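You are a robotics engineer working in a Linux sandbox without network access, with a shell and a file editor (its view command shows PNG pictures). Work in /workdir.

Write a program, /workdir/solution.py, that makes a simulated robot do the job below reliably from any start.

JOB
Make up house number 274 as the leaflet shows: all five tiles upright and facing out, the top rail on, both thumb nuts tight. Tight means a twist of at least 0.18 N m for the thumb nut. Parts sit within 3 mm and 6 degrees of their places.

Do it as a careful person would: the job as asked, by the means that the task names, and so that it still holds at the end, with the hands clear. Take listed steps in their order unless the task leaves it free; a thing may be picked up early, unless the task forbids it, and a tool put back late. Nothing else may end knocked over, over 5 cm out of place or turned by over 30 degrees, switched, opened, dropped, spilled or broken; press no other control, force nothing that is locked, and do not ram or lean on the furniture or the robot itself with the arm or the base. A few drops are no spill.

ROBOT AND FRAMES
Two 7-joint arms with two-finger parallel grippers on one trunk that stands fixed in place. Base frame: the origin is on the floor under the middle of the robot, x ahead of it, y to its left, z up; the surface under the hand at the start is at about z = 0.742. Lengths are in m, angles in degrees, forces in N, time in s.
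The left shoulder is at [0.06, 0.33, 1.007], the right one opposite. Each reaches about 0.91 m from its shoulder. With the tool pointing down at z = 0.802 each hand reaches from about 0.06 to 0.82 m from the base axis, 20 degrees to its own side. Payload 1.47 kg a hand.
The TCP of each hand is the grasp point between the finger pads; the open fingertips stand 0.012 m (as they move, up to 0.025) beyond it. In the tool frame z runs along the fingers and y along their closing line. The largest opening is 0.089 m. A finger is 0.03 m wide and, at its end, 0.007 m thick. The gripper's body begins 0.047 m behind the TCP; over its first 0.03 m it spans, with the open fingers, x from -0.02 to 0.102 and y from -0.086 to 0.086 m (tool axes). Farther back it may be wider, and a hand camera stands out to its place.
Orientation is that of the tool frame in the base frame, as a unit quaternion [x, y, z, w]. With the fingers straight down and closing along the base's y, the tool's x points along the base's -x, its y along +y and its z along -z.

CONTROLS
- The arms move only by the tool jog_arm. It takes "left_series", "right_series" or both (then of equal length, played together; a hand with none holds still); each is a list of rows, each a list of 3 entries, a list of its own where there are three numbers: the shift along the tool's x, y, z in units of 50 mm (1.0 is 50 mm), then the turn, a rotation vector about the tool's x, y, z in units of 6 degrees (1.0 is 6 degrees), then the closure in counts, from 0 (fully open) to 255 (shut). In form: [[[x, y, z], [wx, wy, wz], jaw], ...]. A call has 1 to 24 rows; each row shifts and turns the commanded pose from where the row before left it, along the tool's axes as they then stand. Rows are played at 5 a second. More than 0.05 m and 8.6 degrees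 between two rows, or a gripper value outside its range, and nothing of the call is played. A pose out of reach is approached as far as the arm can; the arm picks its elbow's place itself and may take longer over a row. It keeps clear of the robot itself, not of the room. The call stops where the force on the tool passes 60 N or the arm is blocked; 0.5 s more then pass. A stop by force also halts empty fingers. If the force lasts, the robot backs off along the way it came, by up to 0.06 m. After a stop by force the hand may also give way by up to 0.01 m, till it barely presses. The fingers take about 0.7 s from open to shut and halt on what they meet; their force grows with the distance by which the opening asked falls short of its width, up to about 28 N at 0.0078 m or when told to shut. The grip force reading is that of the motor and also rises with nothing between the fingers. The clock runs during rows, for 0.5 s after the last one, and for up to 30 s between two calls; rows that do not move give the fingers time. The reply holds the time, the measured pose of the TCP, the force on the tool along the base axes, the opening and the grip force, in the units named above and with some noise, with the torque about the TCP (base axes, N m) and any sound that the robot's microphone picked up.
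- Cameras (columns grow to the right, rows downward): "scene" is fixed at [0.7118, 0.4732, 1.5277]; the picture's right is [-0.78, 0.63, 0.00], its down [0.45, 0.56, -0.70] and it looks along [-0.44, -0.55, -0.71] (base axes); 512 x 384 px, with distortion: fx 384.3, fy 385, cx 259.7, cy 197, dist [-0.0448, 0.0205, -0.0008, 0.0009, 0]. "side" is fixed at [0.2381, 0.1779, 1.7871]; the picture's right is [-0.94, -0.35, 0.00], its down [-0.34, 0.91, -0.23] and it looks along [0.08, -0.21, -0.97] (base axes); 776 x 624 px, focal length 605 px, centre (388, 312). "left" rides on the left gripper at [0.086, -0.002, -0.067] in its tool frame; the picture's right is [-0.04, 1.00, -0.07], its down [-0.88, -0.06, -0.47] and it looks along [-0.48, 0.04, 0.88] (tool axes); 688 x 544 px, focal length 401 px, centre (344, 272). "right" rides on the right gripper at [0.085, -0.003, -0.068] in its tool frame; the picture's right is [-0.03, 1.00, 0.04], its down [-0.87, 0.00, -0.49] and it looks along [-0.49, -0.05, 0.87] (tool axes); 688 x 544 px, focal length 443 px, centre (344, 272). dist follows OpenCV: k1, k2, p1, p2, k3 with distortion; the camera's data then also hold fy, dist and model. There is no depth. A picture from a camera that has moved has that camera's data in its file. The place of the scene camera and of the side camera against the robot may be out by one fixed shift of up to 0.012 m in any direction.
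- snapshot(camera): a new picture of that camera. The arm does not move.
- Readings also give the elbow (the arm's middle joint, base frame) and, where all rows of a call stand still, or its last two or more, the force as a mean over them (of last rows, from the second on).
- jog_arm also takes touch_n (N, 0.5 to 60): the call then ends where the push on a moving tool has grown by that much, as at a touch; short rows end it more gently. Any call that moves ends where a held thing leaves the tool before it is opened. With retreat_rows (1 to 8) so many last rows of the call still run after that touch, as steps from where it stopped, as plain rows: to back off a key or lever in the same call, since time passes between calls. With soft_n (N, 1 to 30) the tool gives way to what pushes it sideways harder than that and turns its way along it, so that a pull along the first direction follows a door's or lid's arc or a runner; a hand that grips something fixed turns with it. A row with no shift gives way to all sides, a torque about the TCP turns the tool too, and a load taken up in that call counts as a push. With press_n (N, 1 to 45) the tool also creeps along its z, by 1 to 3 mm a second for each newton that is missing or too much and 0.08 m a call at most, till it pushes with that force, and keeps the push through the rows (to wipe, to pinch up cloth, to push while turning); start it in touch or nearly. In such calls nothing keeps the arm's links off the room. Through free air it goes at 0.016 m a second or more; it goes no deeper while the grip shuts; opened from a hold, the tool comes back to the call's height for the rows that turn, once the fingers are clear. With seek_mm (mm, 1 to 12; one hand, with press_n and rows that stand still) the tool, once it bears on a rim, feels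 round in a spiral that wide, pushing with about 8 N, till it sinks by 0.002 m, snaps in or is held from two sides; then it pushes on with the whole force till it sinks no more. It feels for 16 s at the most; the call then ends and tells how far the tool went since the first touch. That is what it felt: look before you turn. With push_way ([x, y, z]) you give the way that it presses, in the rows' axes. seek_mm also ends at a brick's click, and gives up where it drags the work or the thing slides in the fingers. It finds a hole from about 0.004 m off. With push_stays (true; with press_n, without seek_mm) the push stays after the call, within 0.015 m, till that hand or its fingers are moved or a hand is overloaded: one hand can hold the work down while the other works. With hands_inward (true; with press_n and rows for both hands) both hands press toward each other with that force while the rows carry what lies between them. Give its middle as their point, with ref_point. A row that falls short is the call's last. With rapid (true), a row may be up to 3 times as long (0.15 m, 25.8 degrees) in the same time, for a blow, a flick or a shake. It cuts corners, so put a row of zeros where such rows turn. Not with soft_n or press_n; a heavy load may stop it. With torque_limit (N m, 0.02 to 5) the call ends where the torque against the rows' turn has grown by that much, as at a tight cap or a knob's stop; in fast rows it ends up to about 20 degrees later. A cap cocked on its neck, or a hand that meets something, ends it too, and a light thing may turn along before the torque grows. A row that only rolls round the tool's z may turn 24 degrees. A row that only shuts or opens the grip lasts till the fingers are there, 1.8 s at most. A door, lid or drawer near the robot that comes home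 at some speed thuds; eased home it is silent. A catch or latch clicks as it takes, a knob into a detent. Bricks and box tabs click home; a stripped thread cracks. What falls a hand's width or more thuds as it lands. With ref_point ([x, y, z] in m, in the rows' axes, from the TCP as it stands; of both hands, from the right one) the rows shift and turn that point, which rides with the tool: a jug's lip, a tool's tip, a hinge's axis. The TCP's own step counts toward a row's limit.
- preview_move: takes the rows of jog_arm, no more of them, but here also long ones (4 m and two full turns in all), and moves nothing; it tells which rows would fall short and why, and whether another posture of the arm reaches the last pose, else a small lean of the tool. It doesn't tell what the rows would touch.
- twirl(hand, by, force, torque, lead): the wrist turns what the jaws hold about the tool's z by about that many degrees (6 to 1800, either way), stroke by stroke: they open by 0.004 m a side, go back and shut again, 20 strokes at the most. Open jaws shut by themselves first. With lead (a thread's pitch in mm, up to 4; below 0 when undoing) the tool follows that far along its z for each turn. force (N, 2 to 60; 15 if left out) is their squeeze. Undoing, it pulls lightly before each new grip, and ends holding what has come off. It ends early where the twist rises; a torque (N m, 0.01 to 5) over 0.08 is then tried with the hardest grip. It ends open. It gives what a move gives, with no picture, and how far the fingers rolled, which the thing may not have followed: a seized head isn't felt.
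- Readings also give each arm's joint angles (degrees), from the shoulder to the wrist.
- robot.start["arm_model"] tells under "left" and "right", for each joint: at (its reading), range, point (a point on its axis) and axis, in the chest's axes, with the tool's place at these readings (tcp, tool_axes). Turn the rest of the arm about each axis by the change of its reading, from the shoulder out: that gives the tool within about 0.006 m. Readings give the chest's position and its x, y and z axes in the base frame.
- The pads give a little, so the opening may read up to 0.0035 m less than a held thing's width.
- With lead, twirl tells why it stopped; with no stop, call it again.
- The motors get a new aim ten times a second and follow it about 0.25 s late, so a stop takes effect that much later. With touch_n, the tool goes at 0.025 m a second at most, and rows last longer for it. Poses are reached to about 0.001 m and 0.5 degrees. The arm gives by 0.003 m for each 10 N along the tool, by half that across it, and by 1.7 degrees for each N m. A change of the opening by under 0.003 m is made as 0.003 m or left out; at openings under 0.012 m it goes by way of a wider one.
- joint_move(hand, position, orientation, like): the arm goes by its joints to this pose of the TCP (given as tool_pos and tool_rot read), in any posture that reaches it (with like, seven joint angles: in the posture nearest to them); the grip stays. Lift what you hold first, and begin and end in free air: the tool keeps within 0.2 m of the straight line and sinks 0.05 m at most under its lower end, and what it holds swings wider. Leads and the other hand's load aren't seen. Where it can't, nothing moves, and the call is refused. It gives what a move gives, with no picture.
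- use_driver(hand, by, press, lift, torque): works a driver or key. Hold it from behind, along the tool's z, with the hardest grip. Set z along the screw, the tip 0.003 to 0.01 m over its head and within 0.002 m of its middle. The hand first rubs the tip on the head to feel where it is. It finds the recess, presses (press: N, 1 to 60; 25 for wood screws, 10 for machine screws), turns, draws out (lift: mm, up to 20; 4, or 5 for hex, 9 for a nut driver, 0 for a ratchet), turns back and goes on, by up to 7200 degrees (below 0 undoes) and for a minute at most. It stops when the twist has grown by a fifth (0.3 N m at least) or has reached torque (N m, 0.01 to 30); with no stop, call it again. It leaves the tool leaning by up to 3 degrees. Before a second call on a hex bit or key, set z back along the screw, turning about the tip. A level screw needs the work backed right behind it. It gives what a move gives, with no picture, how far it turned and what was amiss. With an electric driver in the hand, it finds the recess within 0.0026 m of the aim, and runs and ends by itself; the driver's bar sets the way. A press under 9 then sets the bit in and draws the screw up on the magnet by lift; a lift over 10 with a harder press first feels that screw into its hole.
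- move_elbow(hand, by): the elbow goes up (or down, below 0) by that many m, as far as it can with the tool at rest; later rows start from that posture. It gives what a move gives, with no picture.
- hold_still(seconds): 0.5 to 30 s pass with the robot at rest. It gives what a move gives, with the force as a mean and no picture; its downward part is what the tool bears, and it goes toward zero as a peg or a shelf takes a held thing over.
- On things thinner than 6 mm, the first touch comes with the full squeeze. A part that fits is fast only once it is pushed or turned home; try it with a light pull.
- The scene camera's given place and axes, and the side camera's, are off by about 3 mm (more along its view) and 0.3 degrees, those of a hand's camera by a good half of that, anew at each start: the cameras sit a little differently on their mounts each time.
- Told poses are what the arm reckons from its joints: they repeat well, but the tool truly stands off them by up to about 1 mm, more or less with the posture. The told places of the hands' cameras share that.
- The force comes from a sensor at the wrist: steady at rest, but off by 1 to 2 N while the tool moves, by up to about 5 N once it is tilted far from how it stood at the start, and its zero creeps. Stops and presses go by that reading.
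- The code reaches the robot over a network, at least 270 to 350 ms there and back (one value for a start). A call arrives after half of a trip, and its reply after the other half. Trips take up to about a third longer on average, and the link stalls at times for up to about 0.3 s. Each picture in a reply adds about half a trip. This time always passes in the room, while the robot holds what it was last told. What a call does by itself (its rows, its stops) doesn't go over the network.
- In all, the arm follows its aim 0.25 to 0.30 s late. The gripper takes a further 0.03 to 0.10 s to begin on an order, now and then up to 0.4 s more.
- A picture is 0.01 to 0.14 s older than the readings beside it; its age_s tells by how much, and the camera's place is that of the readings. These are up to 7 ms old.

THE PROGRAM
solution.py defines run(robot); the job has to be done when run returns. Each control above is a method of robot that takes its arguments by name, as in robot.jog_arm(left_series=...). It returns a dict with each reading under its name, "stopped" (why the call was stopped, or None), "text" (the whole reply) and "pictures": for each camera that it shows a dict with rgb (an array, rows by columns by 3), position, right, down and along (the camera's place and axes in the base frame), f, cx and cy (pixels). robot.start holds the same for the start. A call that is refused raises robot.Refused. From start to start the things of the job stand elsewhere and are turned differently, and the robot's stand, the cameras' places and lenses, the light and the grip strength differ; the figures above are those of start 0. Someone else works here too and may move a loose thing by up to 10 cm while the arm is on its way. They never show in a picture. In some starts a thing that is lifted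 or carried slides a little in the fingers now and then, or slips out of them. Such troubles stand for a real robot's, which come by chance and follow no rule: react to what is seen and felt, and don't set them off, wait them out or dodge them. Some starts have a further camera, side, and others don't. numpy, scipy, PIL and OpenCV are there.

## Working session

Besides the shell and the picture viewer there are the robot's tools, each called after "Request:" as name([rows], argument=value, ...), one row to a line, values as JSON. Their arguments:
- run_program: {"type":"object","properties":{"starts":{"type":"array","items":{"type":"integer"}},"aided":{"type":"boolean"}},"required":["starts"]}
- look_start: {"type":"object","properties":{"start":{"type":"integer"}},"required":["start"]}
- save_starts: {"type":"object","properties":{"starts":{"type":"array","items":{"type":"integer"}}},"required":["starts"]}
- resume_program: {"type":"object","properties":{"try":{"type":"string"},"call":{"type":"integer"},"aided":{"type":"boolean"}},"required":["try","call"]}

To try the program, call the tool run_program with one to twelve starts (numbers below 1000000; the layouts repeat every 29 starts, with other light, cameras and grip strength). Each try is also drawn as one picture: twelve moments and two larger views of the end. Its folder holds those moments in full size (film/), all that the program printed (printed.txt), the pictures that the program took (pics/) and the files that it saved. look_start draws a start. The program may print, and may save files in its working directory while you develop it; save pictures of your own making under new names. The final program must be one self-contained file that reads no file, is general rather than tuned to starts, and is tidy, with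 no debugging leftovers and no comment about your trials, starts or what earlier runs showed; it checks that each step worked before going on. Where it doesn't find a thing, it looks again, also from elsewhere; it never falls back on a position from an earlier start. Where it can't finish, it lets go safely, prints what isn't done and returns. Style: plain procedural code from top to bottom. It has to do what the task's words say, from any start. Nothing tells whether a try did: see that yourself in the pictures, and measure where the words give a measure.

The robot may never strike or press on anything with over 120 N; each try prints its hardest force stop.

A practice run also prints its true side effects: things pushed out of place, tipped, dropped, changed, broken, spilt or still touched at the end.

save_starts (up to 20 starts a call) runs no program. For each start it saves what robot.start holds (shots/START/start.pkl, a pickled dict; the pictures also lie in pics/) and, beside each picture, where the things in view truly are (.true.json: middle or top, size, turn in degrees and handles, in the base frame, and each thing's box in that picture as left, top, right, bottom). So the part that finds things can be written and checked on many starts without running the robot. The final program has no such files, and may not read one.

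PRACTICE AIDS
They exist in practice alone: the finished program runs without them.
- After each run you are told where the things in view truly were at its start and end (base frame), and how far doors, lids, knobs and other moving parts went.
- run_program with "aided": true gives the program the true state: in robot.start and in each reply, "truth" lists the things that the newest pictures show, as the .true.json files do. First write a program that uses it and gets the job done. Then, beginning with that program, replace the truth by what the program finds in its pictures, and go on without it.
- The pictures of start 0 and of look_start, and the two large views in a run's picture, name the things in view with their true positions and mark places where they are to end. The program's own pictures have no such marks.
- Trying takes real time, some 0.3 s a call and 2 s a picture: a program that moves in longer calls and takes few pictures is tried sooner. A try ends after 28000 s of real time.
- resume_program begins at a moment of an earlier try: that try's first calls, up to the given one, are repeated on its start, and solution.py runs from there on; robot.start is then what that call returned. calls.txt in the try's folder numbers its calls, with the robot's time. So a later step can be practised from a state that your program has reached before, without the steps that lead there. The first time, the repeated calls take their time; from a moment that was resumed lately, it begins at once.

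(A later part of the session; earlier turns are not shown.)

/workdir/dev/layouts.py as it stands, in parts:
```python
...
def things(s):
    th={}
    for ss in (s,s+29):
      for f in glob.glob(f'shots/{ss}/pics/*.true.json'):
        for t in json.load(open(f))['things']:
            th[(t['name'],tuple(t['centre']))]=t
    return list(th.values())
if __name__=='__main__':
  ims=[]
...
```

View /workdir/pics/lay.png

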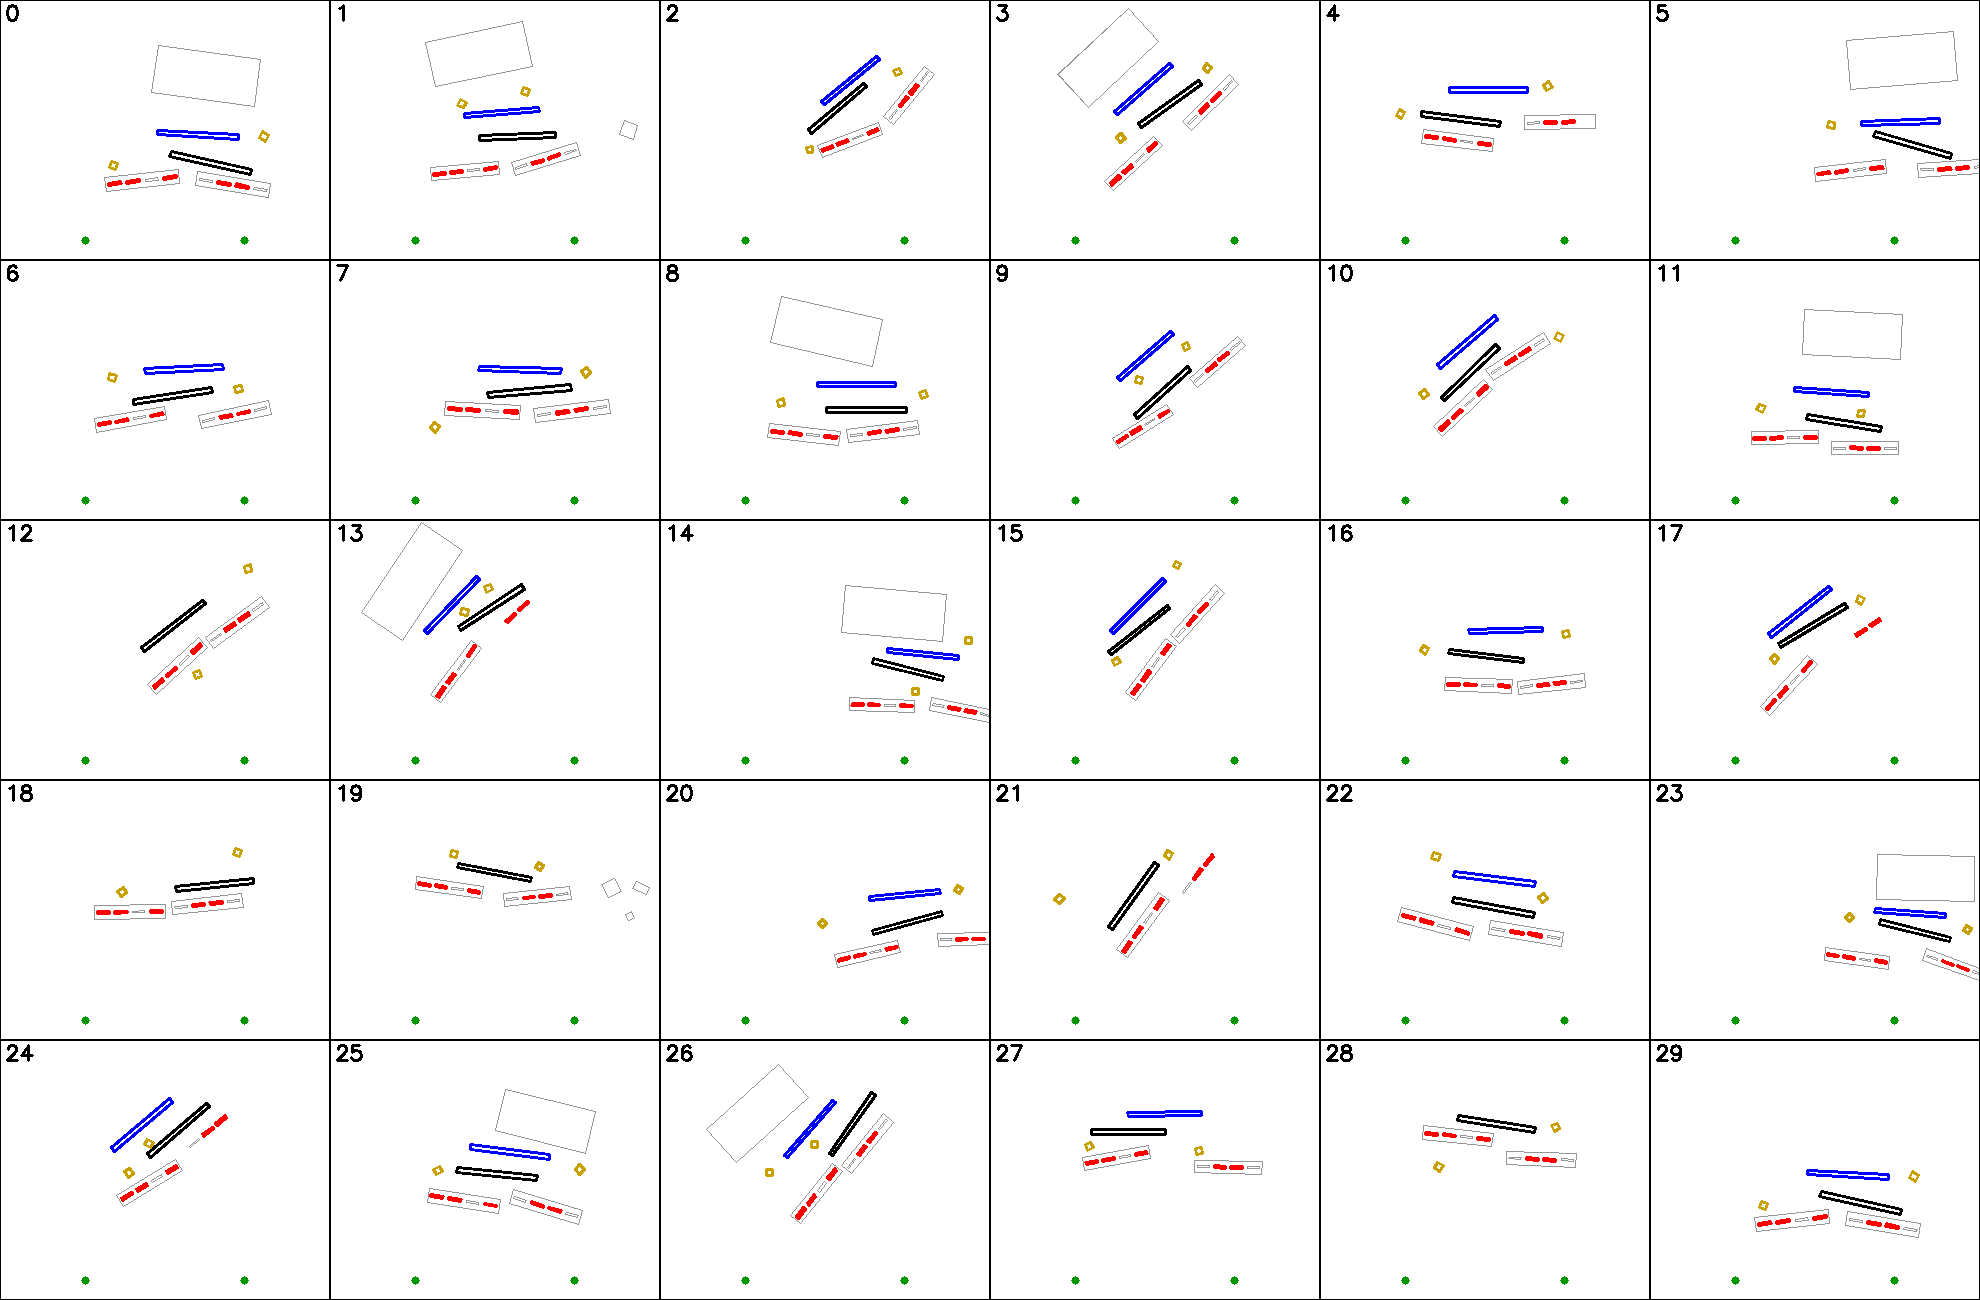

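```bash
cd /workdir; python3 -c "
import cv2,numpy as np
ims=[]
for s in range(20):
    im=cv2.resize(cv2.imread(f'shots/{s}/pics/000_scene.png'),(400,300),interpolation=cv2.INTER_AREA);cv2.putText(im,str(s),(5,25),0,.9,(0,255,255),2);ims.append(im)
cv2.imwrite('pics/m.png',np.vstack([np.hstack(ims[i:i+5]) for i in range(0,20,5)]))
im=cv2.imread('shots/0/pics/000_side.png')
M=cv2.getRotationMatrix2D((155,150),-55,3.2);M[:,2]+=(500-155,400-150)
cv2.imwrite('pics/leaf.png',cv2.warpAffine(im,M,(1000,800),flags=cv2.INTER_CUBIC))
"
```

```text
(no output)
```

View /workdir/pics/m.png

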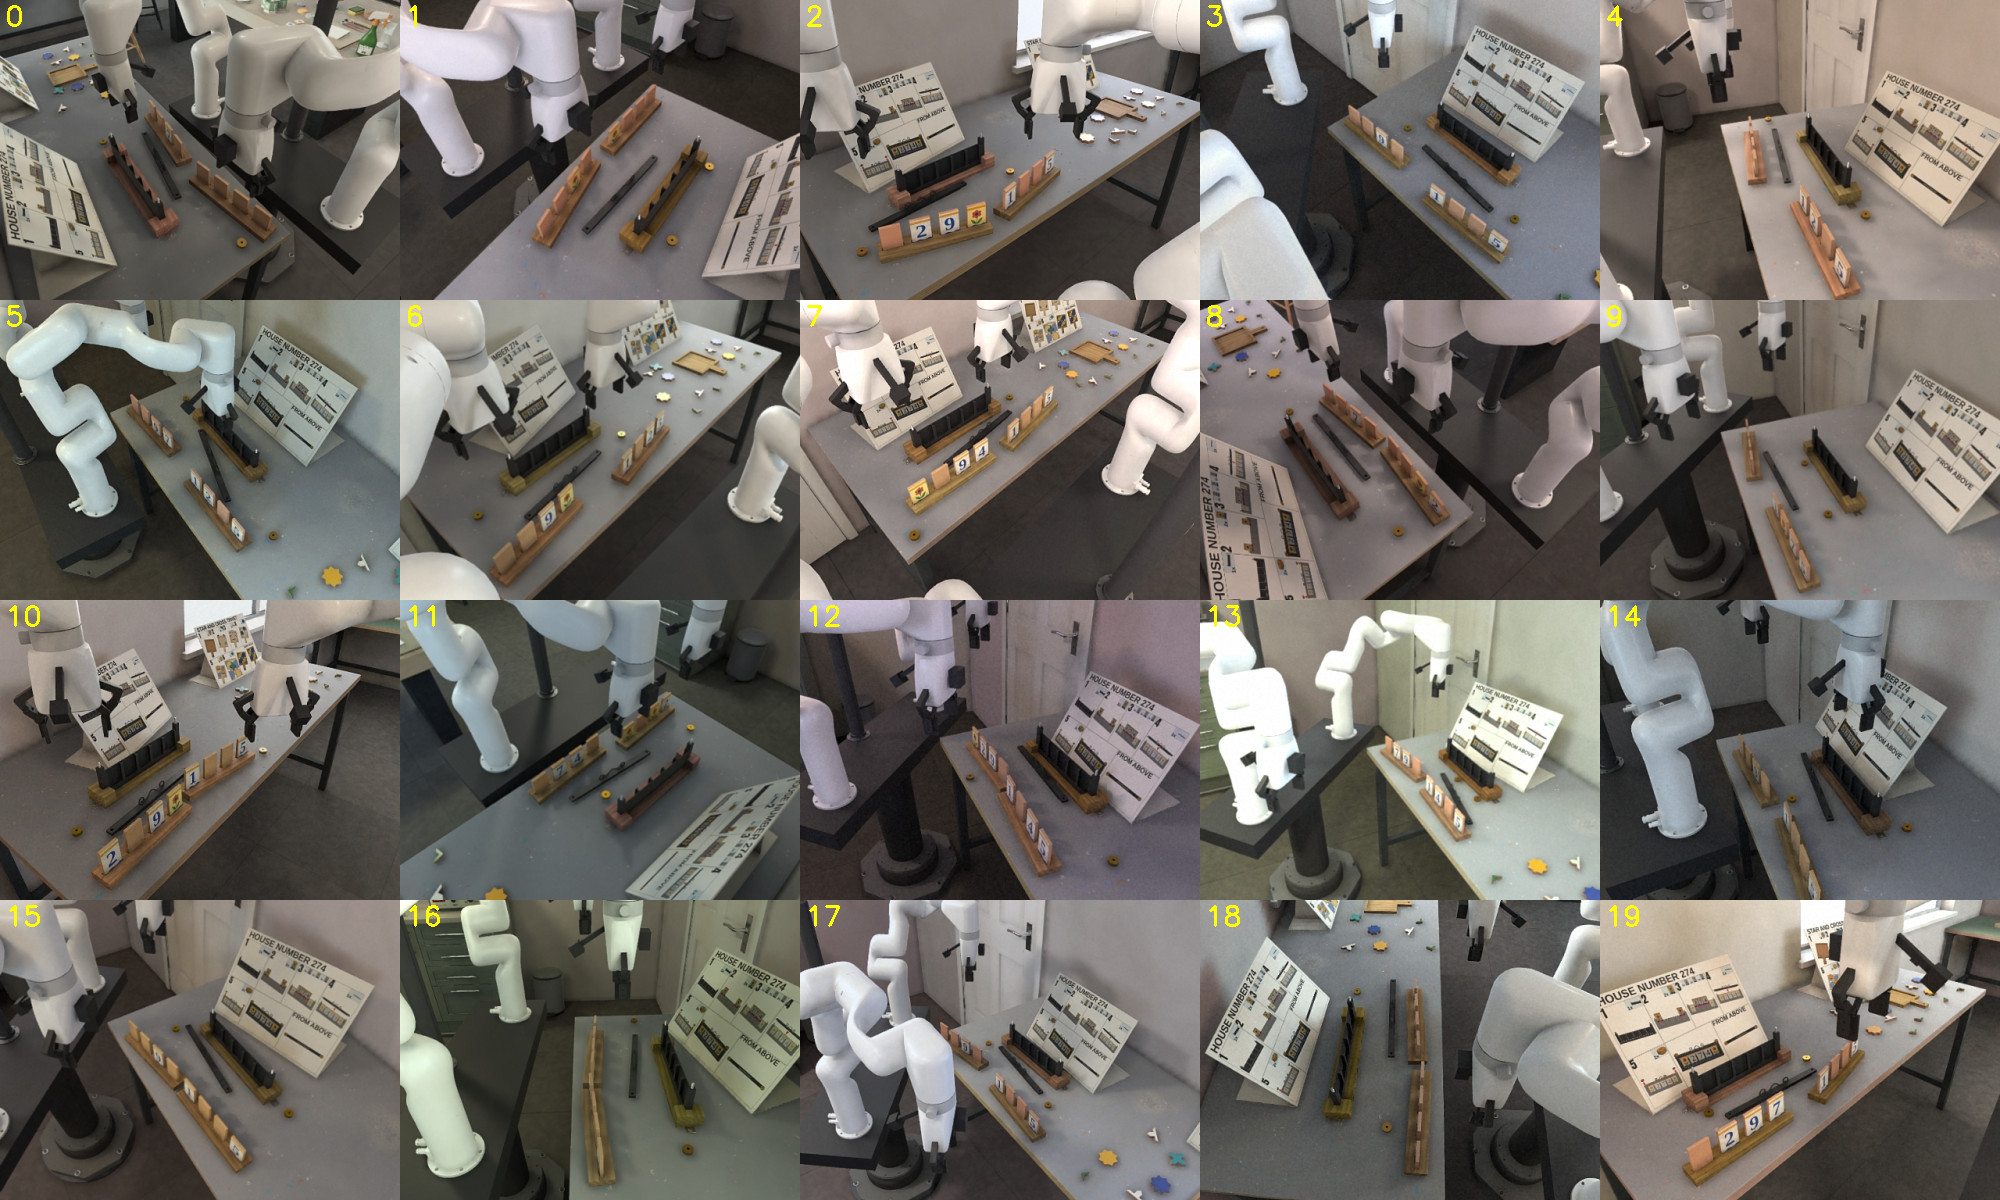

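View /workdir/pics/leaf.png

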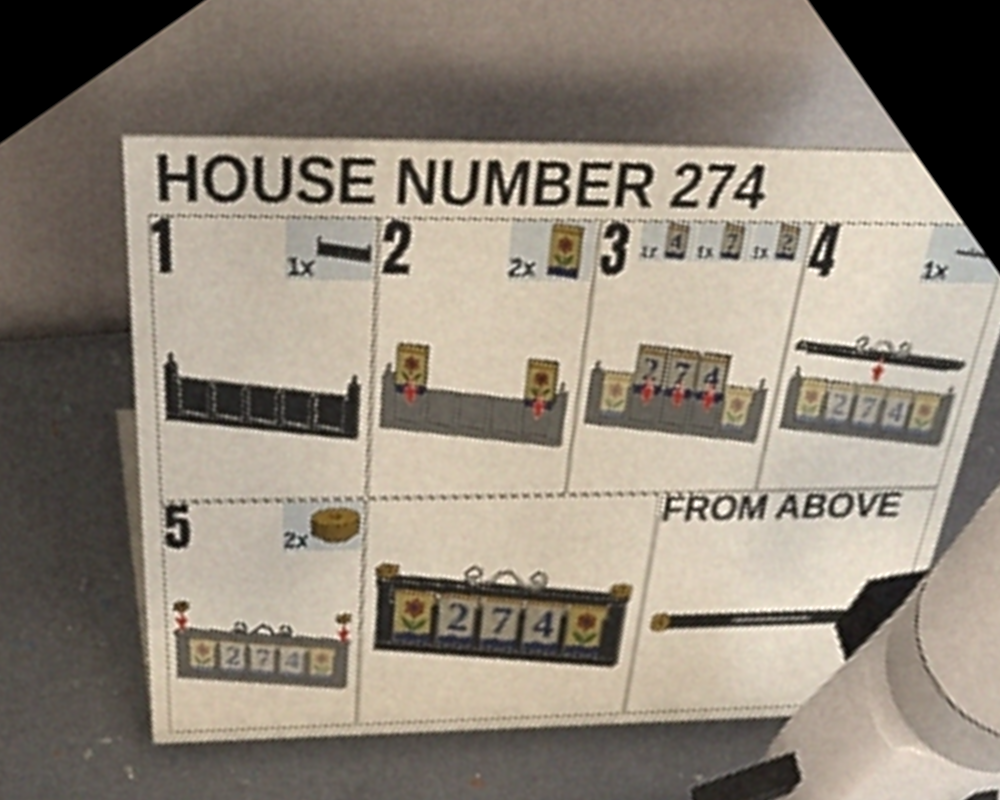

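```bash
cd /workdir
cat > dev/lib0.py <<'E'
import numpy as np, cv2, pickle, json
from scipy.spatial.transform import Rotation as Rot
S={}
def upd(r):
    S['r']=r
    if 'truth' in r and r['truth']:
        S['truth']=r['truth']
    return r
def pose(h):
    r=S['r']; return np.array(r[h+'_tool_pos']),Rot.from_quat(r[h+'_tool_rot']).as_matrix()
def down(yaw,tilt=0):
    return Rot.from_euler('z',yaw,degrees=True).as_matrix()@np.diag([-1.,1,-1])@Rot.from_euler('y',tilt,degrees=True).as_matrix()
def rows(p0,R0,p1,R1,jaw,step=.045,ang=8):
    w=Rot.from_matrix(R0.T@R1).as_rotvec()
    n=int(max(1,np.ceil(np.linalg.norm(p1-p0)/step),np.ceil(np.degrees(np.linalg.norm(w))/ang)))
    out=[]
    for i in range(n):
        R=R0@Rot.from_rotvec(w*i/n).as_matrix()
        out.append([list(R.T@(p1-p0)/n/.05),list(np.degrees(w)/n/6),jaw])
    return out
def go(robot,h,p,R,jaw=0,**k):
    p0,R0=pose(h); rs=rows(p0,R0,np.array(p),R,jaw)
    for i in range(0,len(rs),24):
        r=upd(robot.jog_arm(**{h+'_series':rs[i:i+24]},**k))
        if r['stopped']: print('stopped',r['stopped']);break
    print('go',h,np.round(p,3),'err',np.round(pose(h)[0]-p,4),r[h+'_joint angles'],list(r['pictures']),r['time_s'])
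    return r
def mount(robot,h):
    c=robot.start['pictures'][h];p=np.array(robot.start[h+'_tool_pos']);R=Rot.from_quat(robot.start[h+'_tool_rot']).as_matrix()
    return R.T@(c['position']-p),R.T@c['along']
def look(robot,h,target,yaw,tilt,dist):
    cp,ca=mount(robot,h);R=down(yaw,tilt)
    ca=Rot.from_euler('y',10,degrees=True).apply(ca)
    p=np.array(target)-R@(cp+ca*dist)
    r=go(robot,h,p,R)
    if h not in r['pictures']: r=upd(robot.snapshot(camera=h))
    return r
E
cat dev/lib0.py > solution.py; cat >> solution.py <<'E'
def run(robot):
    upd(robot.start)
    print(robot.start['truth'])
    print([m for m in dir(robot) if not m.startswith('_')])
    h='right'
    r=look(robot,h,[.501,-.138,.83],-3,0,.36); print(r['text']); print(r.keys())
    look(robot,h,[.501,-.138,.81],-3,-30,.33)
    look(robot,h,[.494,-.27,.84],-3,-30,.18)
    look(robot,h,[.494,-.27,.85],-3,19,.16)
    look(robot,h,[.501,-.138,.85],-3,19,.16)
    look(robot,h,[.384,-.19,.76],-13,19,.33)
    look(robot,h,[.384,-.19,.76],-13,-15,.30)
    look(robot,h,[.494,-.412,.75],0,-10,.2)
    look(robot,h,[.293,-.284,.80],-9,19,.3)
    r=look(robot,h,[.293,-.284,.80],-9,-10,.28)
    print(robot.preview_move(right_series=[[[0,0,0],[0,0,30],0]]))
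    print(robot.preview_move(right_series=[[[0,0,0],[0,0,-30],0]]))
    print(robot.preview_move(right_series=[[[-20,0,0],[0,0,0],0]]))
    r=robot.jog_arm(right_series=[[[0,0,0],[0,0,0],128]]);print(r['text'],list(r['pictures']))
    for j in (160,200,220,240,255,64,0):
        r=robot.jog_arm(right_series=[[[0,0,0],[0,0,0],j]]);print(j,r['right_grip_width'],r['right_gripper_force'],r['time_s'])
E
```

```text
(no output)
```

Request:
run_program(starts=[0], aided=true)

```text
start 0: the program crashed; ended at 2 s after 2 calls; force stops 0; side effects: none; picture: runs/003_start0/film.png
truly, at the start (base frame, m): sprig tile middle [0.323, -0.02, 0.792], turned -84.0 degrees; number two tile middle [0.306, 0.133, 0.792], turned -84.0 degrees; number seven tile middle [0.299, -0.246, 0.792], turned 81.0 degrees; number four tile middle [0.287, -0.322, 0.792], turned -100.0 degrees; sprig tile middle [0.298, 0.21, 0.792], turned -83.0 degrees; top rail middle [0.384, -0.19, 0.762], turned -103.0 degrees; thumb nut middle [0.374, 0.215, 0.749], turned -17.0 degrees; thumb nut middle [0.494, -0.412, 0.749], turned 149.0 degrees; sign frame middle [0.501, -0.138, 0.814], turned -93.0 degrees; number one tile middle [0.312, -0.17, 0.792], turned -99.0 degrees; number nine tile middle [0.314, 0.056, 0.792], turned -84.0 degrees; leaflet middle [0.745, -0.172, 0.879], turned -98.0 degrees; slotted holder middle [0.293, -0.284, 0.753], turned -99.0 degrees; slotted holder middle [0.31, 0.095, 0.753], turned -84.0 degrees; number five tile middle [0.274, -0.398, 0.792], turned -99.0 degrees
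truly, at the end (base frame, m): sprig tile middle [0.323, -0.02, 0.792], turned -84.0 degrees; number two tile middle [0.306, 0.133, 0.792], turned -84.0 degrees; number seven tile middle [0.299, -0.246, 0.792], turned 81.0 degrees; number four tile middle [0.287, -0.322, 0.792], turned -100.0 degrees; sprig tile middle [0.298, 0.21, 0.792], turned -83.0 degrees; top rail middle [0.384, -0.19, 0.762], turned -103.0 degrees; thumb nut middle [0.374, 0.215, 0.749], turned -17.0 degrees; thumb nut middle [0.494, -0.412, 0.749], turned 149.0 degrees; sign frame middle [0.501, -0.138, 0.814], turned -93.0 degrees; number nine tile middle [0.314, 0.056, 0.792], turned -84.0 degrees; slotted holder middle [0.31, 0.095, 0.753], turned -84.0 degrees; number one tile middle [0.312, -0.17, 0.792], turned -99.0 degrees; leaflet middle [0.745, -0.172, 0.879], turned -98.0 degrees; slotted holder middle [0.293, -0.284, 0.753], turned -99.0 degrees
792], 'size': [0.054, 0.009, 0.086], 'yaw': -83.0, 'tilt': 0, 'foot_top_z': [0.75, 0.835]}, {'name': 'top rail', 'centre': [0.384, -0.19, 0.762], 'size': [0.343, 0.021, 0.04], 'yaw': -103.0, 'tilt': 0, 'foot_top_z': [0.742, 0.782]}, {'name': 'thumb nut', 'centre': [0.374, 0.215, 0.749], 'size': [0.028, 0.028, 0.014], 'yaw': -17.0, 'tilt': 0, 'foot_top_z': [0.742, 0.756]}, {'name': 'thumb nut', 'centre': [0.494, -0.412, 0.749], 'size': [0.028, 0.028, 0.014], 'yaw': 149.0, 'tilt': 0, 'foot_top_z': [0.742, 0.756]}, {'name': 'sign frame', 'centre': [0.501, -0.138, 0.814], 'size': [0.339, 0.019, 0.117], 'yaw': -93.0, 'tilt': 0, 'foot_top_z': [0.755, 0.872]}, {'name': 'number one tile', 'centre': [0.312, -0.17, 0.792], 'size': [0.054, 0.009, 0.086], 'yaw': -99.0, 'tilt': 0, 'foot_top_z': [0.75, 0.835]}, {'name': 'number nine tile', 'centre': [0.314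, 0.056, 0.792], 'size': [0.054, 0.009, 0.086], 'yaw': -84.0, 'tilt': 0, 'foot_top_z': [0.75, 0.835]}, {'name': 'leaflet', 'centre': [0.745, -0.172, 0.879], 'size': [0.432, 0.198, 0.273], 'yaw': -98.0, 'tilt': 0, 'foot_top_z': [0.742, 1.015]}, {'name': 'slotted holder', 'centre': [0.293, -0.284, 0.753], 'size': [0.309, 0.06, 0.023], 'yaw': -99.0, 'tilt': 0, 'foot_top_z': [0.742, 0.765]}, {'name': 'slotted holder', 'centre': [0.31, 0.095, 0.753], 'size': [0.309, 0.06, 0.023], 'yaw': -84.0, 'tilt': 0, 'foot_top_z': [0.742, 0.765]}, {'name': 'number five tile', 'centre': [0.274, -0.398, 0.792], 'size': [0.054, 0.009, 0.086], 'yaw': -99.0, 'tilt': 0, 'foot_top_z': [0.75, 0.835]}]
['Refused', 'start']
go right [ 0.465 -0.115  1.102] err [-0.0004  0.0001  0.0003] [109.4, -15.2, -71.3, 98.5, -14.4, 86.4, -137.4] [] 1.5
taken
dict_keys(['stopped', 'text', 'taken', 'truth', 'pictures'])
Traceback (most recent call last):
  File "solution.py", line 44, in run
    look(robot,h,[.501,-.138,.81],-3,-30,.33)
    ~~~~^^^^^^^^^^^^^^^^^^^^^^^^^^^^^^^^^^^^^
  File "solution.py", line 35, in look
    r=go(robot,h,p,R)
  File "solution.py", line 22, in go
    p0,R0=pose(h); rs=rows(p0,R0,np.array(p),R,jaw)
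          ~~~~^^^
  File "solution.py", line 10, in pose
    r=S['r']; return np.array(r[h+'_tool_pos']),Rot.from_quat(r[h+'_tool_rot']).as_matrix()
                              ~^^^^^^^^^^^^^^^
KeyError: 'right_tool_pos'
```

```bash
cd /workdir; sed -i "s/^    S\['r'\]=r$/    if 'time_s' in r: S['r']=r/" dev/lib0.py solution.py; sed -i "/print(robot.start\['truth'\])/d" solution.py
```

```text
(no output)
```

Request:
run_program(starts=[0], aided=true)

```text
start 0: the program ran to its end; ended at 36 s after 31 calls; force stops 0; side effects: none; picture: runs/004_start0/film.png
truly, at the start (base frame, m): sprig tile middle [0.323, -0.02, 0.792], turned -84.0 degrees; number two tile middle [0.306, 0.133, 0.792], turned -84.0 degrees; number seven tile middle [0.299, -0.246, 0.792], turned 81.0 degrees; number four tile middle [0.287, -0.322, 0.792], turned -100.0 degrees; sprig tile middle [0.298, 0.21, 0.792], turned -83.0 degrees; top rail middle [0.384, -0.19, 0.762], turned -103.0 degrees; thumb nut middle [0.374, 0.215, 0.749], turned -17.0 degrees; thumb nut middle [0.494, -0.412, 0.749], turned 149.0 degrees; sign frame middle [0.501, -0.138, 0.814], turned -93.0 degrees; number one tile middle [0.312, -0.17, 0.792], turned -99.0 degrees; number nine tile middle [0.314, 0.056, 0.792], turned -84.0 degrees; leaflet middle [0.745, -0.172, 0.879], turned -98.0 degrees; slotted holder middle [0.293, -0.284, 0.753], turned -99.0 degrees; slotted holder middle [0.31, 0.095, 0.753], turned -84.0 degrees; number five tile middle [0.274, -0.398, 0.792], turned -99.0 degrees
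truly, at the end (base frame, m): sprig tile middle [0.323, -0.02, 0.792], turned -84.0 degrees; number two tile middle [0.306, 0.133, 0.792], turned -84.0 degrees; number seven tile middle [0.299, -0.246, 0.792], turned 81.0 degrees; number four tile middle [0.287, -0.322, 0.792], turned -100.0 degrees; sprig tile middle [0.298, 0.21, 0.792], turned -83.0 degrees; top rail middle [0.384, -0.19, 0.762], turned -103.0 degrees; thumb nut middle [0.374, 0.215, 0.749], turned -17.0 degrees; thumb nut middle [0.494, -0.412, 0.749], turned 149.0 degrees; number one tile middle [0.312, -0.17, 0.792], turned -99.0 degrees; number five tile middle [0.274, -0.398, 0.792], turned -99.0 degrees; slotted holder middle [0.293, -0.284, 0.753], turned -99.0 degrees; number nine tile middle [0.314, 0.056, 0.792], turned -84.0 degrees; sign frame middle [0.501, -0.138, 0.814], turned -93.0 degrees; slotted holder middle [0.31, 0.095, 0.753], turned -84.0 degrees
0.75, 0.835]}, {'name': 'sprig tile', 'centre': [0.298, 0.21, 0.792], 'size': [0.054, 0.009, 0.086], 'yaw': -83.0, 'tilt': 0, 'foot_top_z': [0.75, 0.835]}, {'name': 'top rail', 'centre': [0.384, -0.19, 0.762], 'size': [0.343, 0.021, 0.04], 'yaw': -103.0, 'tilt': 0, 'foot_top_z': [0.742, 0.782]}, {'name': 'thumb nut', 'centre': [0.374, 0.215, 0.749], 'size': [0.028, 0.028, 0.014], 'yaw': -17.0, 'tilt': 0, 'foot_top_z': [0.742, 0.756]}, {'name': 'thumb nut', 'centre': [0.494, -0.412, 0.749], 'size': [0.028, 0.028, 0.014], 'yaw': 149.0, 'tilt': 0, 'foot_top_z': [0.742, 0.756]}, {'name': 'number one tile', 'centre': [0.312, -0.17, 0.792], 'size': [0.054, 0.009, 0.086], 'yaw': -99.0, 'tilt': 0, 'foot_top_z': [0.75, 0.835]}, {'name': 'number five tile', 'centre': [0.274, -0.398, 0.792], 'size': [0.054, 0.009, 0.086], 'yaw': -99.0, 'tilt':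 0, 'foot_top_z': [0.75, 0.835]}, {'name': 'slotted holder', 'centre': [0.293, -0.284, 0.753], 'size': [0.309, 0.06, 0.023], 'yaw': -99.0, 'tilt': 0, 'foot_top_z': [0.742, 0.765]}, {'name': 'number nine tile', 'centre': [0.314, 0.056, 0.792], 'size': [0.054, 0.009, 0.086], 'yaw': -84.0, 'tilt': 0, 'foot_top_z': [0.75, 0.835]}, {'name': 'sign frame', 'centre': [0.501, -0.138, 0.814], 'size': [0.339, 0.019, 0.117], 'yaw': -93.0, 'tilt': 0, 'foot_top_z': [0.755, 0.872]}, {'name': 'slotted holder', 'centre': [0.31, 0.095, 0.753], 'size': [0.309, 0.06, 0.023], 'yaw': -84.0, 'tilt': 0, 'foot_top_z': [0.742, 0.765]}], 'pictures': {}}
time_s: 26.5
left_tool_pos: [0.4139, 0.2082, 1.0665]
left_tool_rot: [-0.001, 1.0, 0.0, 0.001]
left_contact_force: [-0.1, 0.0, -0.1]
left_mean force: [-0.13, 0.02, -0.04]
left_ft_torque: [0.01, -0.02, 0.0]
left_grip_width: 0.0889
left_gripper_force: 0.2
left_joint angles: [71.2, -28.9, -40.6, 120.2, -18.6, 82.8, -143.3]
left_elbow: [0.0579, 0.4421, 1.2829]
right_tool_pos: [0.2522, -0.2606, 0.9932]
right_tool_rot: [0.078, 0.993, -0.006, 0.084]
right_contact_force: [0.3, 0.0, -0.5]
right_mean force: [0.11, -0.06, -0.37]
right_ft_torque: [0.01, 0.03, 0.0]
right_grip_width: 0.0441
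right_gripper_force: 0.0
right_joint angles: [65.8, -75.4, -22.6, 158.5, -30.8, 91.3, -113.9]
right_elbow: [-0.0331, -0.586, 1.1281]
right joints allow a turn about the tool's z of: [330.0, -130.0]
chest position: [-0.0, 0.0001, 1.007]
chest axes: [[1.0, 0.0, 0.0], [0.0, 1.0, 0.0], [0.0, 0.0, 1.0]] []
160 0.0328 0.1 27.8
200 0.0187 0.1 29.5
220 0.0121 0.0 30.8
240 0.0059 0.0 32.1
255 0.0 22.3 33.3
64 0.0671 0.1 35.0
0 0.0889 0.0 36.3
```

```bash
cd /workdir; cut -c1-700 runs/004_start0/printed.txt | head -18; ls runs/004_start0 runs/004_start0/pics; head -5 runs/004_start0/calls.txt | cut -c1-300
cat > dev/mont.py <<'E'
import sys,cv2,numpy as np,os
def mont(ims,cols,out,scale=1,labels=None):
    ims=[cv2.resize(i,None,fx=scale,fy=scale,interpolation=cv2.INTER_AREA if scale<1 else cv2.INTER_CUBIC) for i in ims]
    ims=[cv2.cvtColor(i,cv2.COLOR_GRAY2BGR) if i.ndim==2 else i for i in ims]
    H=max(i.shape[0] for i in ims);W=max(i.shape[1] for i in ims)
    rows=-(-len(ims)//cols);M=np.zeros((rows*H,cols*W,3),np.uint8)
    for k,i in enumerate(ims):
        y,x=k//cols*H,k%cols*W;M[y:y+i.shape[0],x:x+i.shape[1]]=i
        if labels: cv2.putText(M,str(labels[k]),(x+3,y+14),0,.45,(0,255,255),1)
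    cv2.imwrite(out,M)
if __name__=='__main__':
    g=float(os.environ.get('G',1))
    fs=sys.argv[3:]
    mont([(255*(cv2.imread(f)/255.)**g).astype(np.uint8) for f in fs],int(sys.argv[1]),'pics/m.png',float(sys.argv[2]),[f.split('/')[1][-10:]+' '+os.path.basename(f)[:-4] for f in fs])
E
G=0.65 python3 dev/mont.py 3 0.95 $(ls runs/004_start0/pics/*right.png | grep -v 000_ | head -9)
```

```text
['Refused', 'start']
go right [ 0.465 -0.115  1.102] err [-0.0004  0.0001  0.0003] [109.4, -15.2, -71.3, 98.5, -14.4, 86.4, -137.4] [] 1.5
taken
dict_keys(['stopped', 'text', 'taken', 'truth', 'pictures'])
go right [ 0.357 -0.111  1.008] err [-0.0003 -0.0012 -0.0004] [84.8, -42.3, -29.4, 147.7, -52.0, 65.3, -96.6] [] 3.9
go right [ 0.464 -0.257  0.941] err [-0.     -0.0008 -0.0009] [73.0, -47.0, -56.9, 151.7, -72.3, 50.0, -113.2] [] 6.3
go right [ 0.551 -0.263  0.919] err [-0.0009  0.0011  0.0005] [134.1, -47.2, -105.9, 91.5, -34.9, 92.7, -143.6] [] 9.2
go right [ 0.558 -0.131  0.919] err [ 0.0001 -0.0006 -0.0004] [154.5, -51.9, -109.8, 80.4, -34.6, 94.0, -132.9] [] 11.2
go right [ 0.441 -0.183  0.999] err [-0.0007 -0.0008 -0.0013] [115.1, -35.0, -82.1, 109.2, -20.1, 89.6, -126.5] [] 13.3
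go right [ 0.318 -0.157  0.964] err [0.0001 0.0002 0.0007] [83.1, -48.7, -33.8, 152.0, -41.8, 70.9, -94.7] [] 15.8
go right [ 0.49  -0.399  0.873] err [-0.0003  0.0005 -0.0009] [80.1, -55.3, -81.8, 135.8, -65.1, 63.2, -144.5] [] 18.7
go right [ 0.35  -0.275  1.009] err [-0.0011 -0.0002 -0.001 ] [82.8, -47.2, -56.4, 127.3, -23.8, 97.0, -129.8] [] 21.3
go right [ 0.252 -0.261  0.992] err [-0.0004  0.0002  0.0007] [65.7, -75.6, -22.4, 158.8, -30.8, 91.2, -113.7] [] 23.5
{'stopped': None, 'text': 'every row is in reach', 'every row is in reach': '', 'truth': [{'name': 'sprig tile', 'centre': [0.323, -0.02, 0.792], 'size': [0.054, 0.009, 0.086], 'yaw': -84.0, 'tilt': 0, 'foot_top_z': [0.75, 0.835]}, {'name': 'number two tile', 'centre': [0.306, 0.133, 0.792], 'size': [0.054, 0.009, 0.086], 'yaw': -84.0, 'tilt': 0, 'foot_top_z': [0.75, 0.835]}, {'name': 'number seven tile', 'centre': [0.299, -0.246, 0.792], 'size': [0.054, 0.009, 0.086], 'yaw': 81.0, 'tilt': 0, 'foot_top_z': [0.75, 0.835]}, {'name': 'number four tile', 'centre': [0.287, -0.322, 0.792], 'size': [0.054, 0.009, 0.086], 'yaw': -100.0, 'tilt': 0, 'foot_top_z': [0.75, 0.835]}, {'name': 'sprig tile',
{'stopped': None, 'text': 'right hand would fall short: row 1 (row 1: joint 2, 7 at its end (1 is at the shoulder); short by 0.002 m and 49.0 degrees; another posture of the arm reaches the last pose)', 'right hand would fall short': 'row 1 (row 1: joint 2, 7 at its end (1 is at the shoulder); short by 0.002 m and 49.0 degrees; another posture of the arm reaches the last pose)', 'truth': [{'name': 'sprig tile', 'centre': [0.323, -0.02, 0.792], 'size': [0.054, 0.009, 0.086], 'yaw': -84.0, 'tilt': 0, 'foot_top_z': [0.75, 0.835]}, {'name': 'number two tile', 'centre': [0.306, 0.133, 0.792], 'size': [0.054, 0.009, 0.086], 'yaw':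 -84.0, 'tilt': 0, 'foot_top_z': [0.75, 0.835]}, {'name': 'number se
{'stopped': None, 'text': 'right hand would fall short: row 1 (row 1: the arm is stretched; short by 0.489 m and 0.0 degrees; no clear posture reaches the last pose from here)', 'right hand would fall short': 'row 1 (row 1: the arm is stretched; short by 0.489 m and 0.0 degrees; no clear posture reaches the last pose from here)', 'truth': [{'name': 'sprig tile', 'centre': [0.323, -0.02, 0.792], 'size': [0.054, 0.009, 0.086], 'yaw': -84.0, 'tilt': 0, 'foot_top_z': [0.75, 0.835]}, {'name': 'number two tile', 'centre': [0.306, 0.133, 0.792], 'size': [0.054, 0.009, 0.086], 'yaw': -84.0, 'tilt': 0, 'foot_top_z': [0.75, 0.835]}, {'name': 'number seven tile', 'centre': [0.299, -0.246, 0.792], 'size
time_s: 26.5
left_tool_pos: [0.4139, 0.2082, 1.0665]
runs/004_start0:
calls.txt
film
film.png
pics
printed.txt
solution.py

runs/004_start0/pics:
000_left.json
000_left.png
000_right.json
000_right.png
000_scene.json
000_scene.png
000_side.json
000_side.png
002_right.json
002_right.png
004_right.json
004_right.png
007_right.json
007_right.png
009_right.json
009_right.png
011_right.json
011_right.png
014_right.json
014_right.png
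016_right.json
016_right.png
019_right.json
019_right.png
021_right.json
021_right.png
023_right.json
023_right.png
1 1.5 s jog_arm
2 2.1 s snapshot
3 3.9 s jog_arm
4 4.3 s snapshot
5 6.3 s jog_arm
```

View /workdir/pics/m.png

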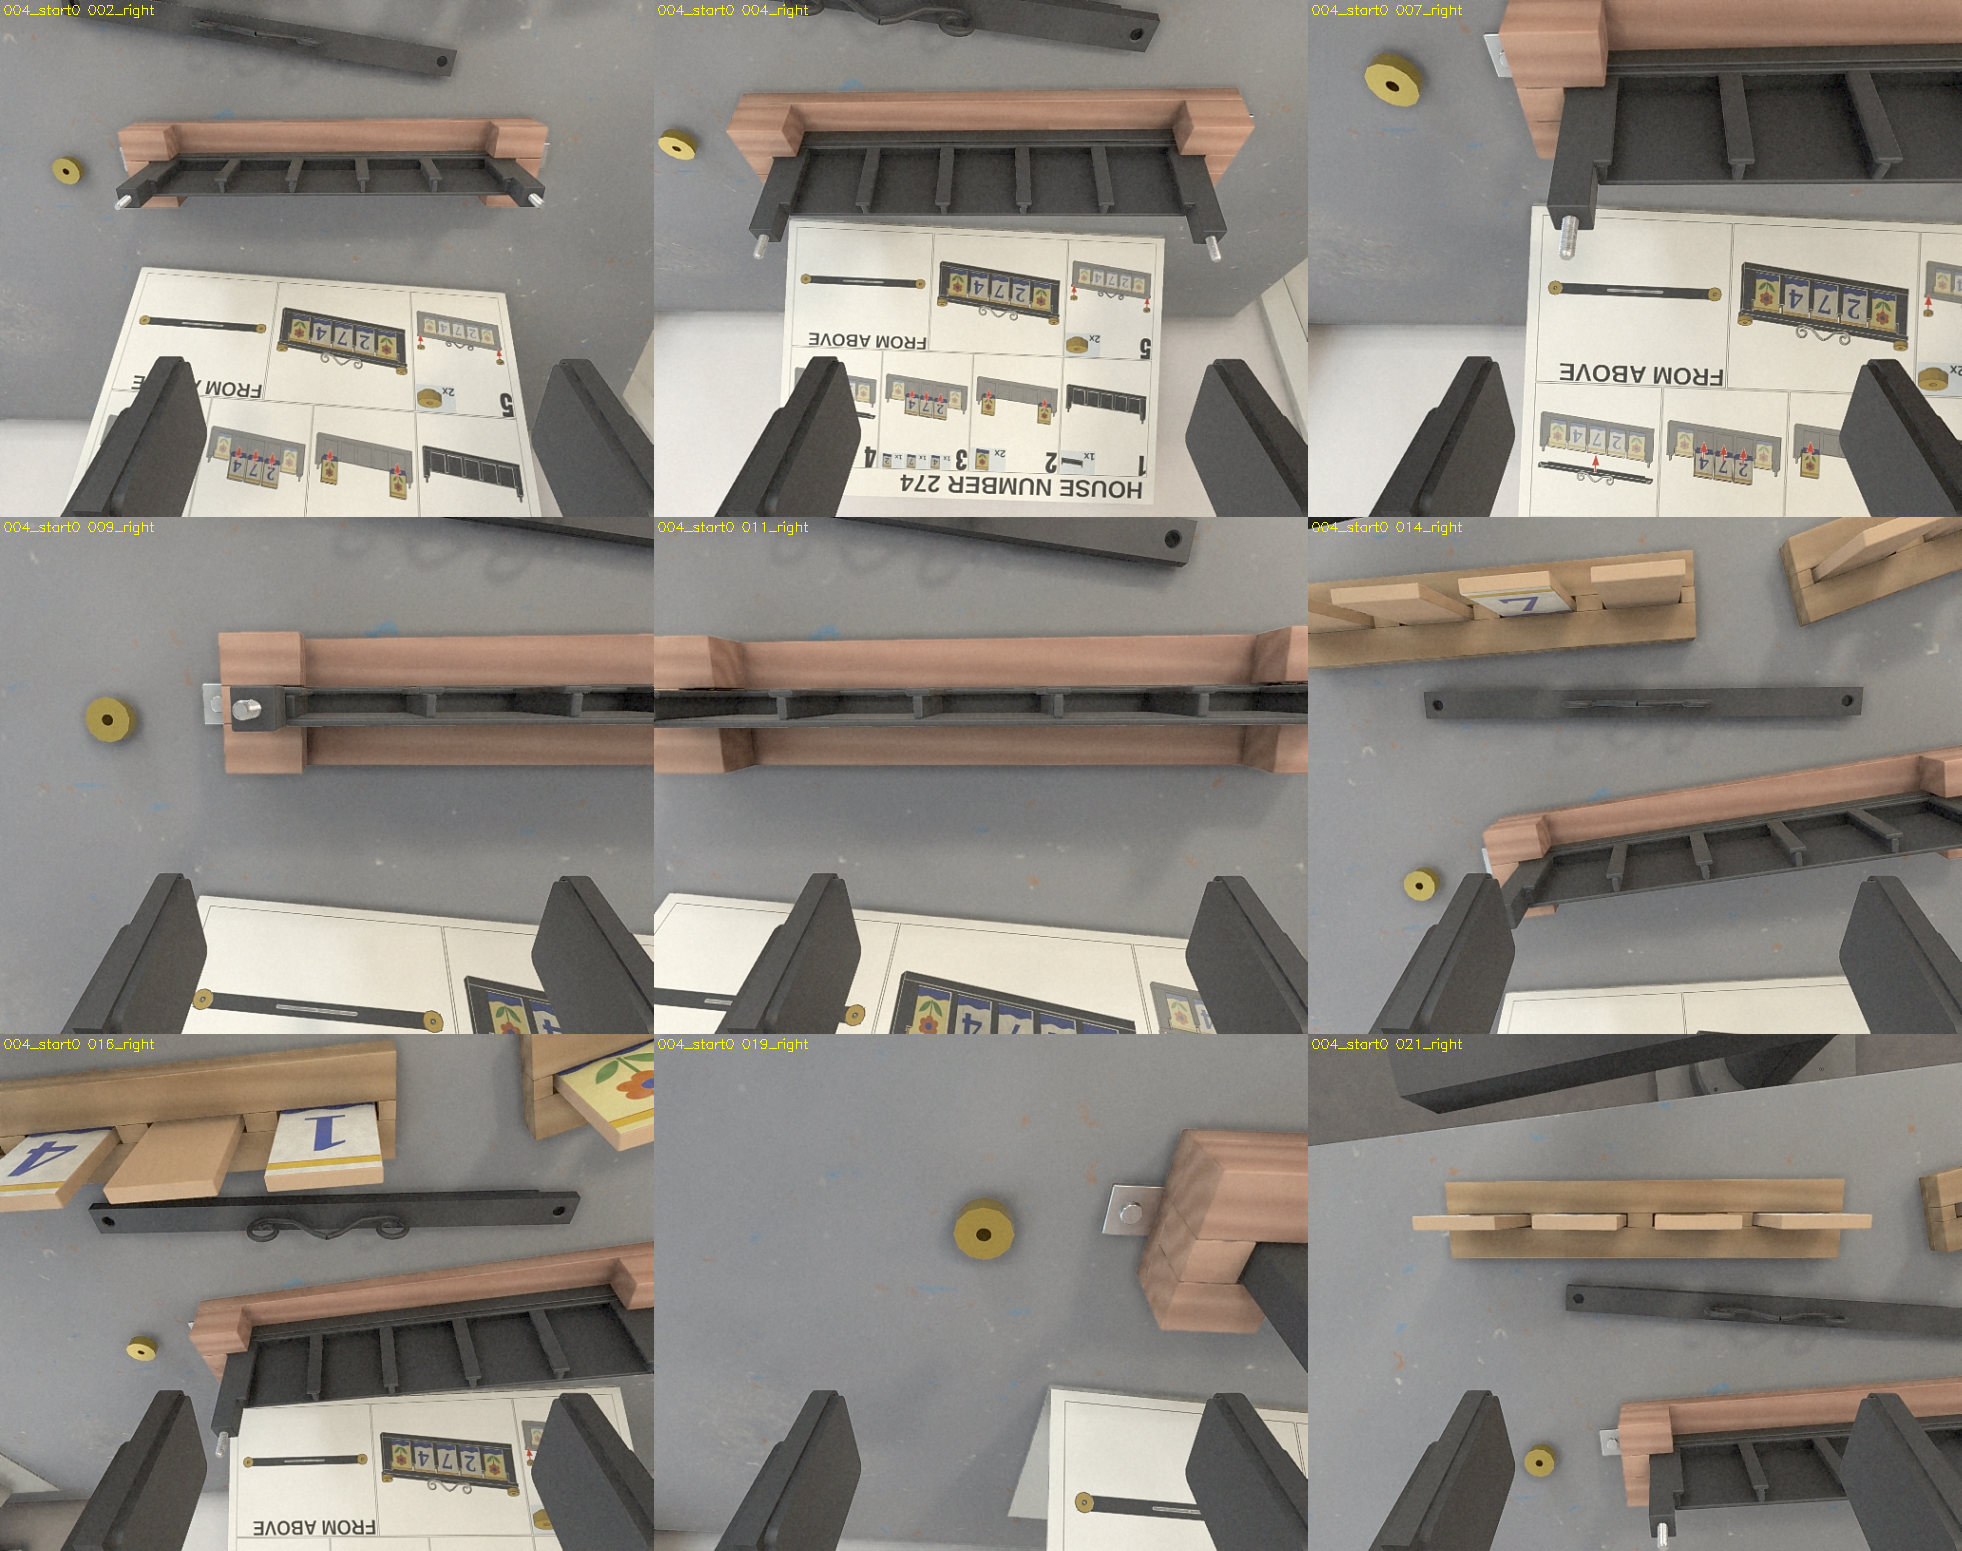

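```bash
cd /workdir; cat > dev/tools.py <<'E'
import json,cv2,numpy as np,sys,glob
sys.path.insert(0,'/workdir/dev')
from mont import mont
def load(f):
    f=f.replace('.png','')
    c=json.load(open(f+'.json'))
    for k in('position','right','down','along'):c[k]=np.array(c[k])
    c['rgb']=cv2.imread(f+'.png')[...,::-1].copy();c['file']=f
    return c
def proj(c,P):
    d=np.asarray(P)-c['position'];z=d@c['along']
    return np.stack([c['cx']+c['f']*(d@c['right'])/z,c['cy']+c['f']*(d@c['down'])/z],-1)-.5
def rect(c,o,u,v,ur,vr,res,gamma=.5,gain=1,tick=10):
    "ur,vr in mm; res px/mm"
    U=np.arange(ur[0],ur[1],1/res);V=np.arange(vr[1],vr[0],-1/res)
    P=np.array(o)+U[None,:,None]*np.array(u)/1000+V[:,None,None]*np.array(v)/1000
    m=proj(c,P).astype(np.float32)
    im=cv2.remap(c['rgb'][...,::-1],m[...,0],m[...,1],cv2.INTER_CUBIC)
    im=(255*np.clip(gain*im/255.,0,1)**gamma).astype(np.uint8)
    for a in range(int(np.ceil(ur[0]/tick))*tick,int(ur[1]),tick):
        x=int((a-ur[0])*res);cv2.line(im,(x,0),(x,6),(0,255,0));cv2.putText(im,str(a),(x-10,16),0,.35,(0,255,0))
        for b in range(int(np.ceil(vr[0]/tick))*tick,int(vr[1]),tick):
            cv2.circle(im,(x,int((vr[1]-b)*res)),1,(0,255,0),-1)
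    for b in range(int(np.ceil(vr[0]/tick))*tick,int(vr[1]),tick):
        y=int((vr[1]-b)*res);cv2.putText(im,str(b),(0,y+4),0,.35,(0,255,0))
    return im
def ax(yaw):
    a=np.radians(yaw);return np.array([np.cos(a),np.sin(a),0]),np.array([-np.sin(a),np.cos(a),0]),np.array([0,0,1.])
E
cat > dev/t1.py <<'E'
from tools import *
D='runs/004_start0/pics/'
u,v,w=ax(-93);o=np.array([.501,-.138,.755])
a=rect(load(D+'007_right'),o-v*.0095,u,w,(10,185),(-5,130),5.5,.8,2.5)
b=rect(load(D+'009_right'),o+w*.071,u,v,(70,180),(-18,18),8.7,.8,3,5)
c=rect(load(D+'011_right'),o+w*.071,u,v,(-55,55),(-18,18),8.7,.8,3,5)
u,v,w=ax(-103);o=np.array([.384,-.19,.742])
d=rect(load(D+'016_right'),o-v*.0105,u,w,(-180,180),(-10,50),5.3,.8,3)
mont([a,np.vstack([b,c[:,:b.shape[1]]])],2,'pics/m.png')
m=cv2.imread('pics/m.png');cv2.imwrite('pics/m.png',np.vstack([m[:,:d.shape[1]],d]))
E
python3 dev/t1.py
```

```text
(no output)
```

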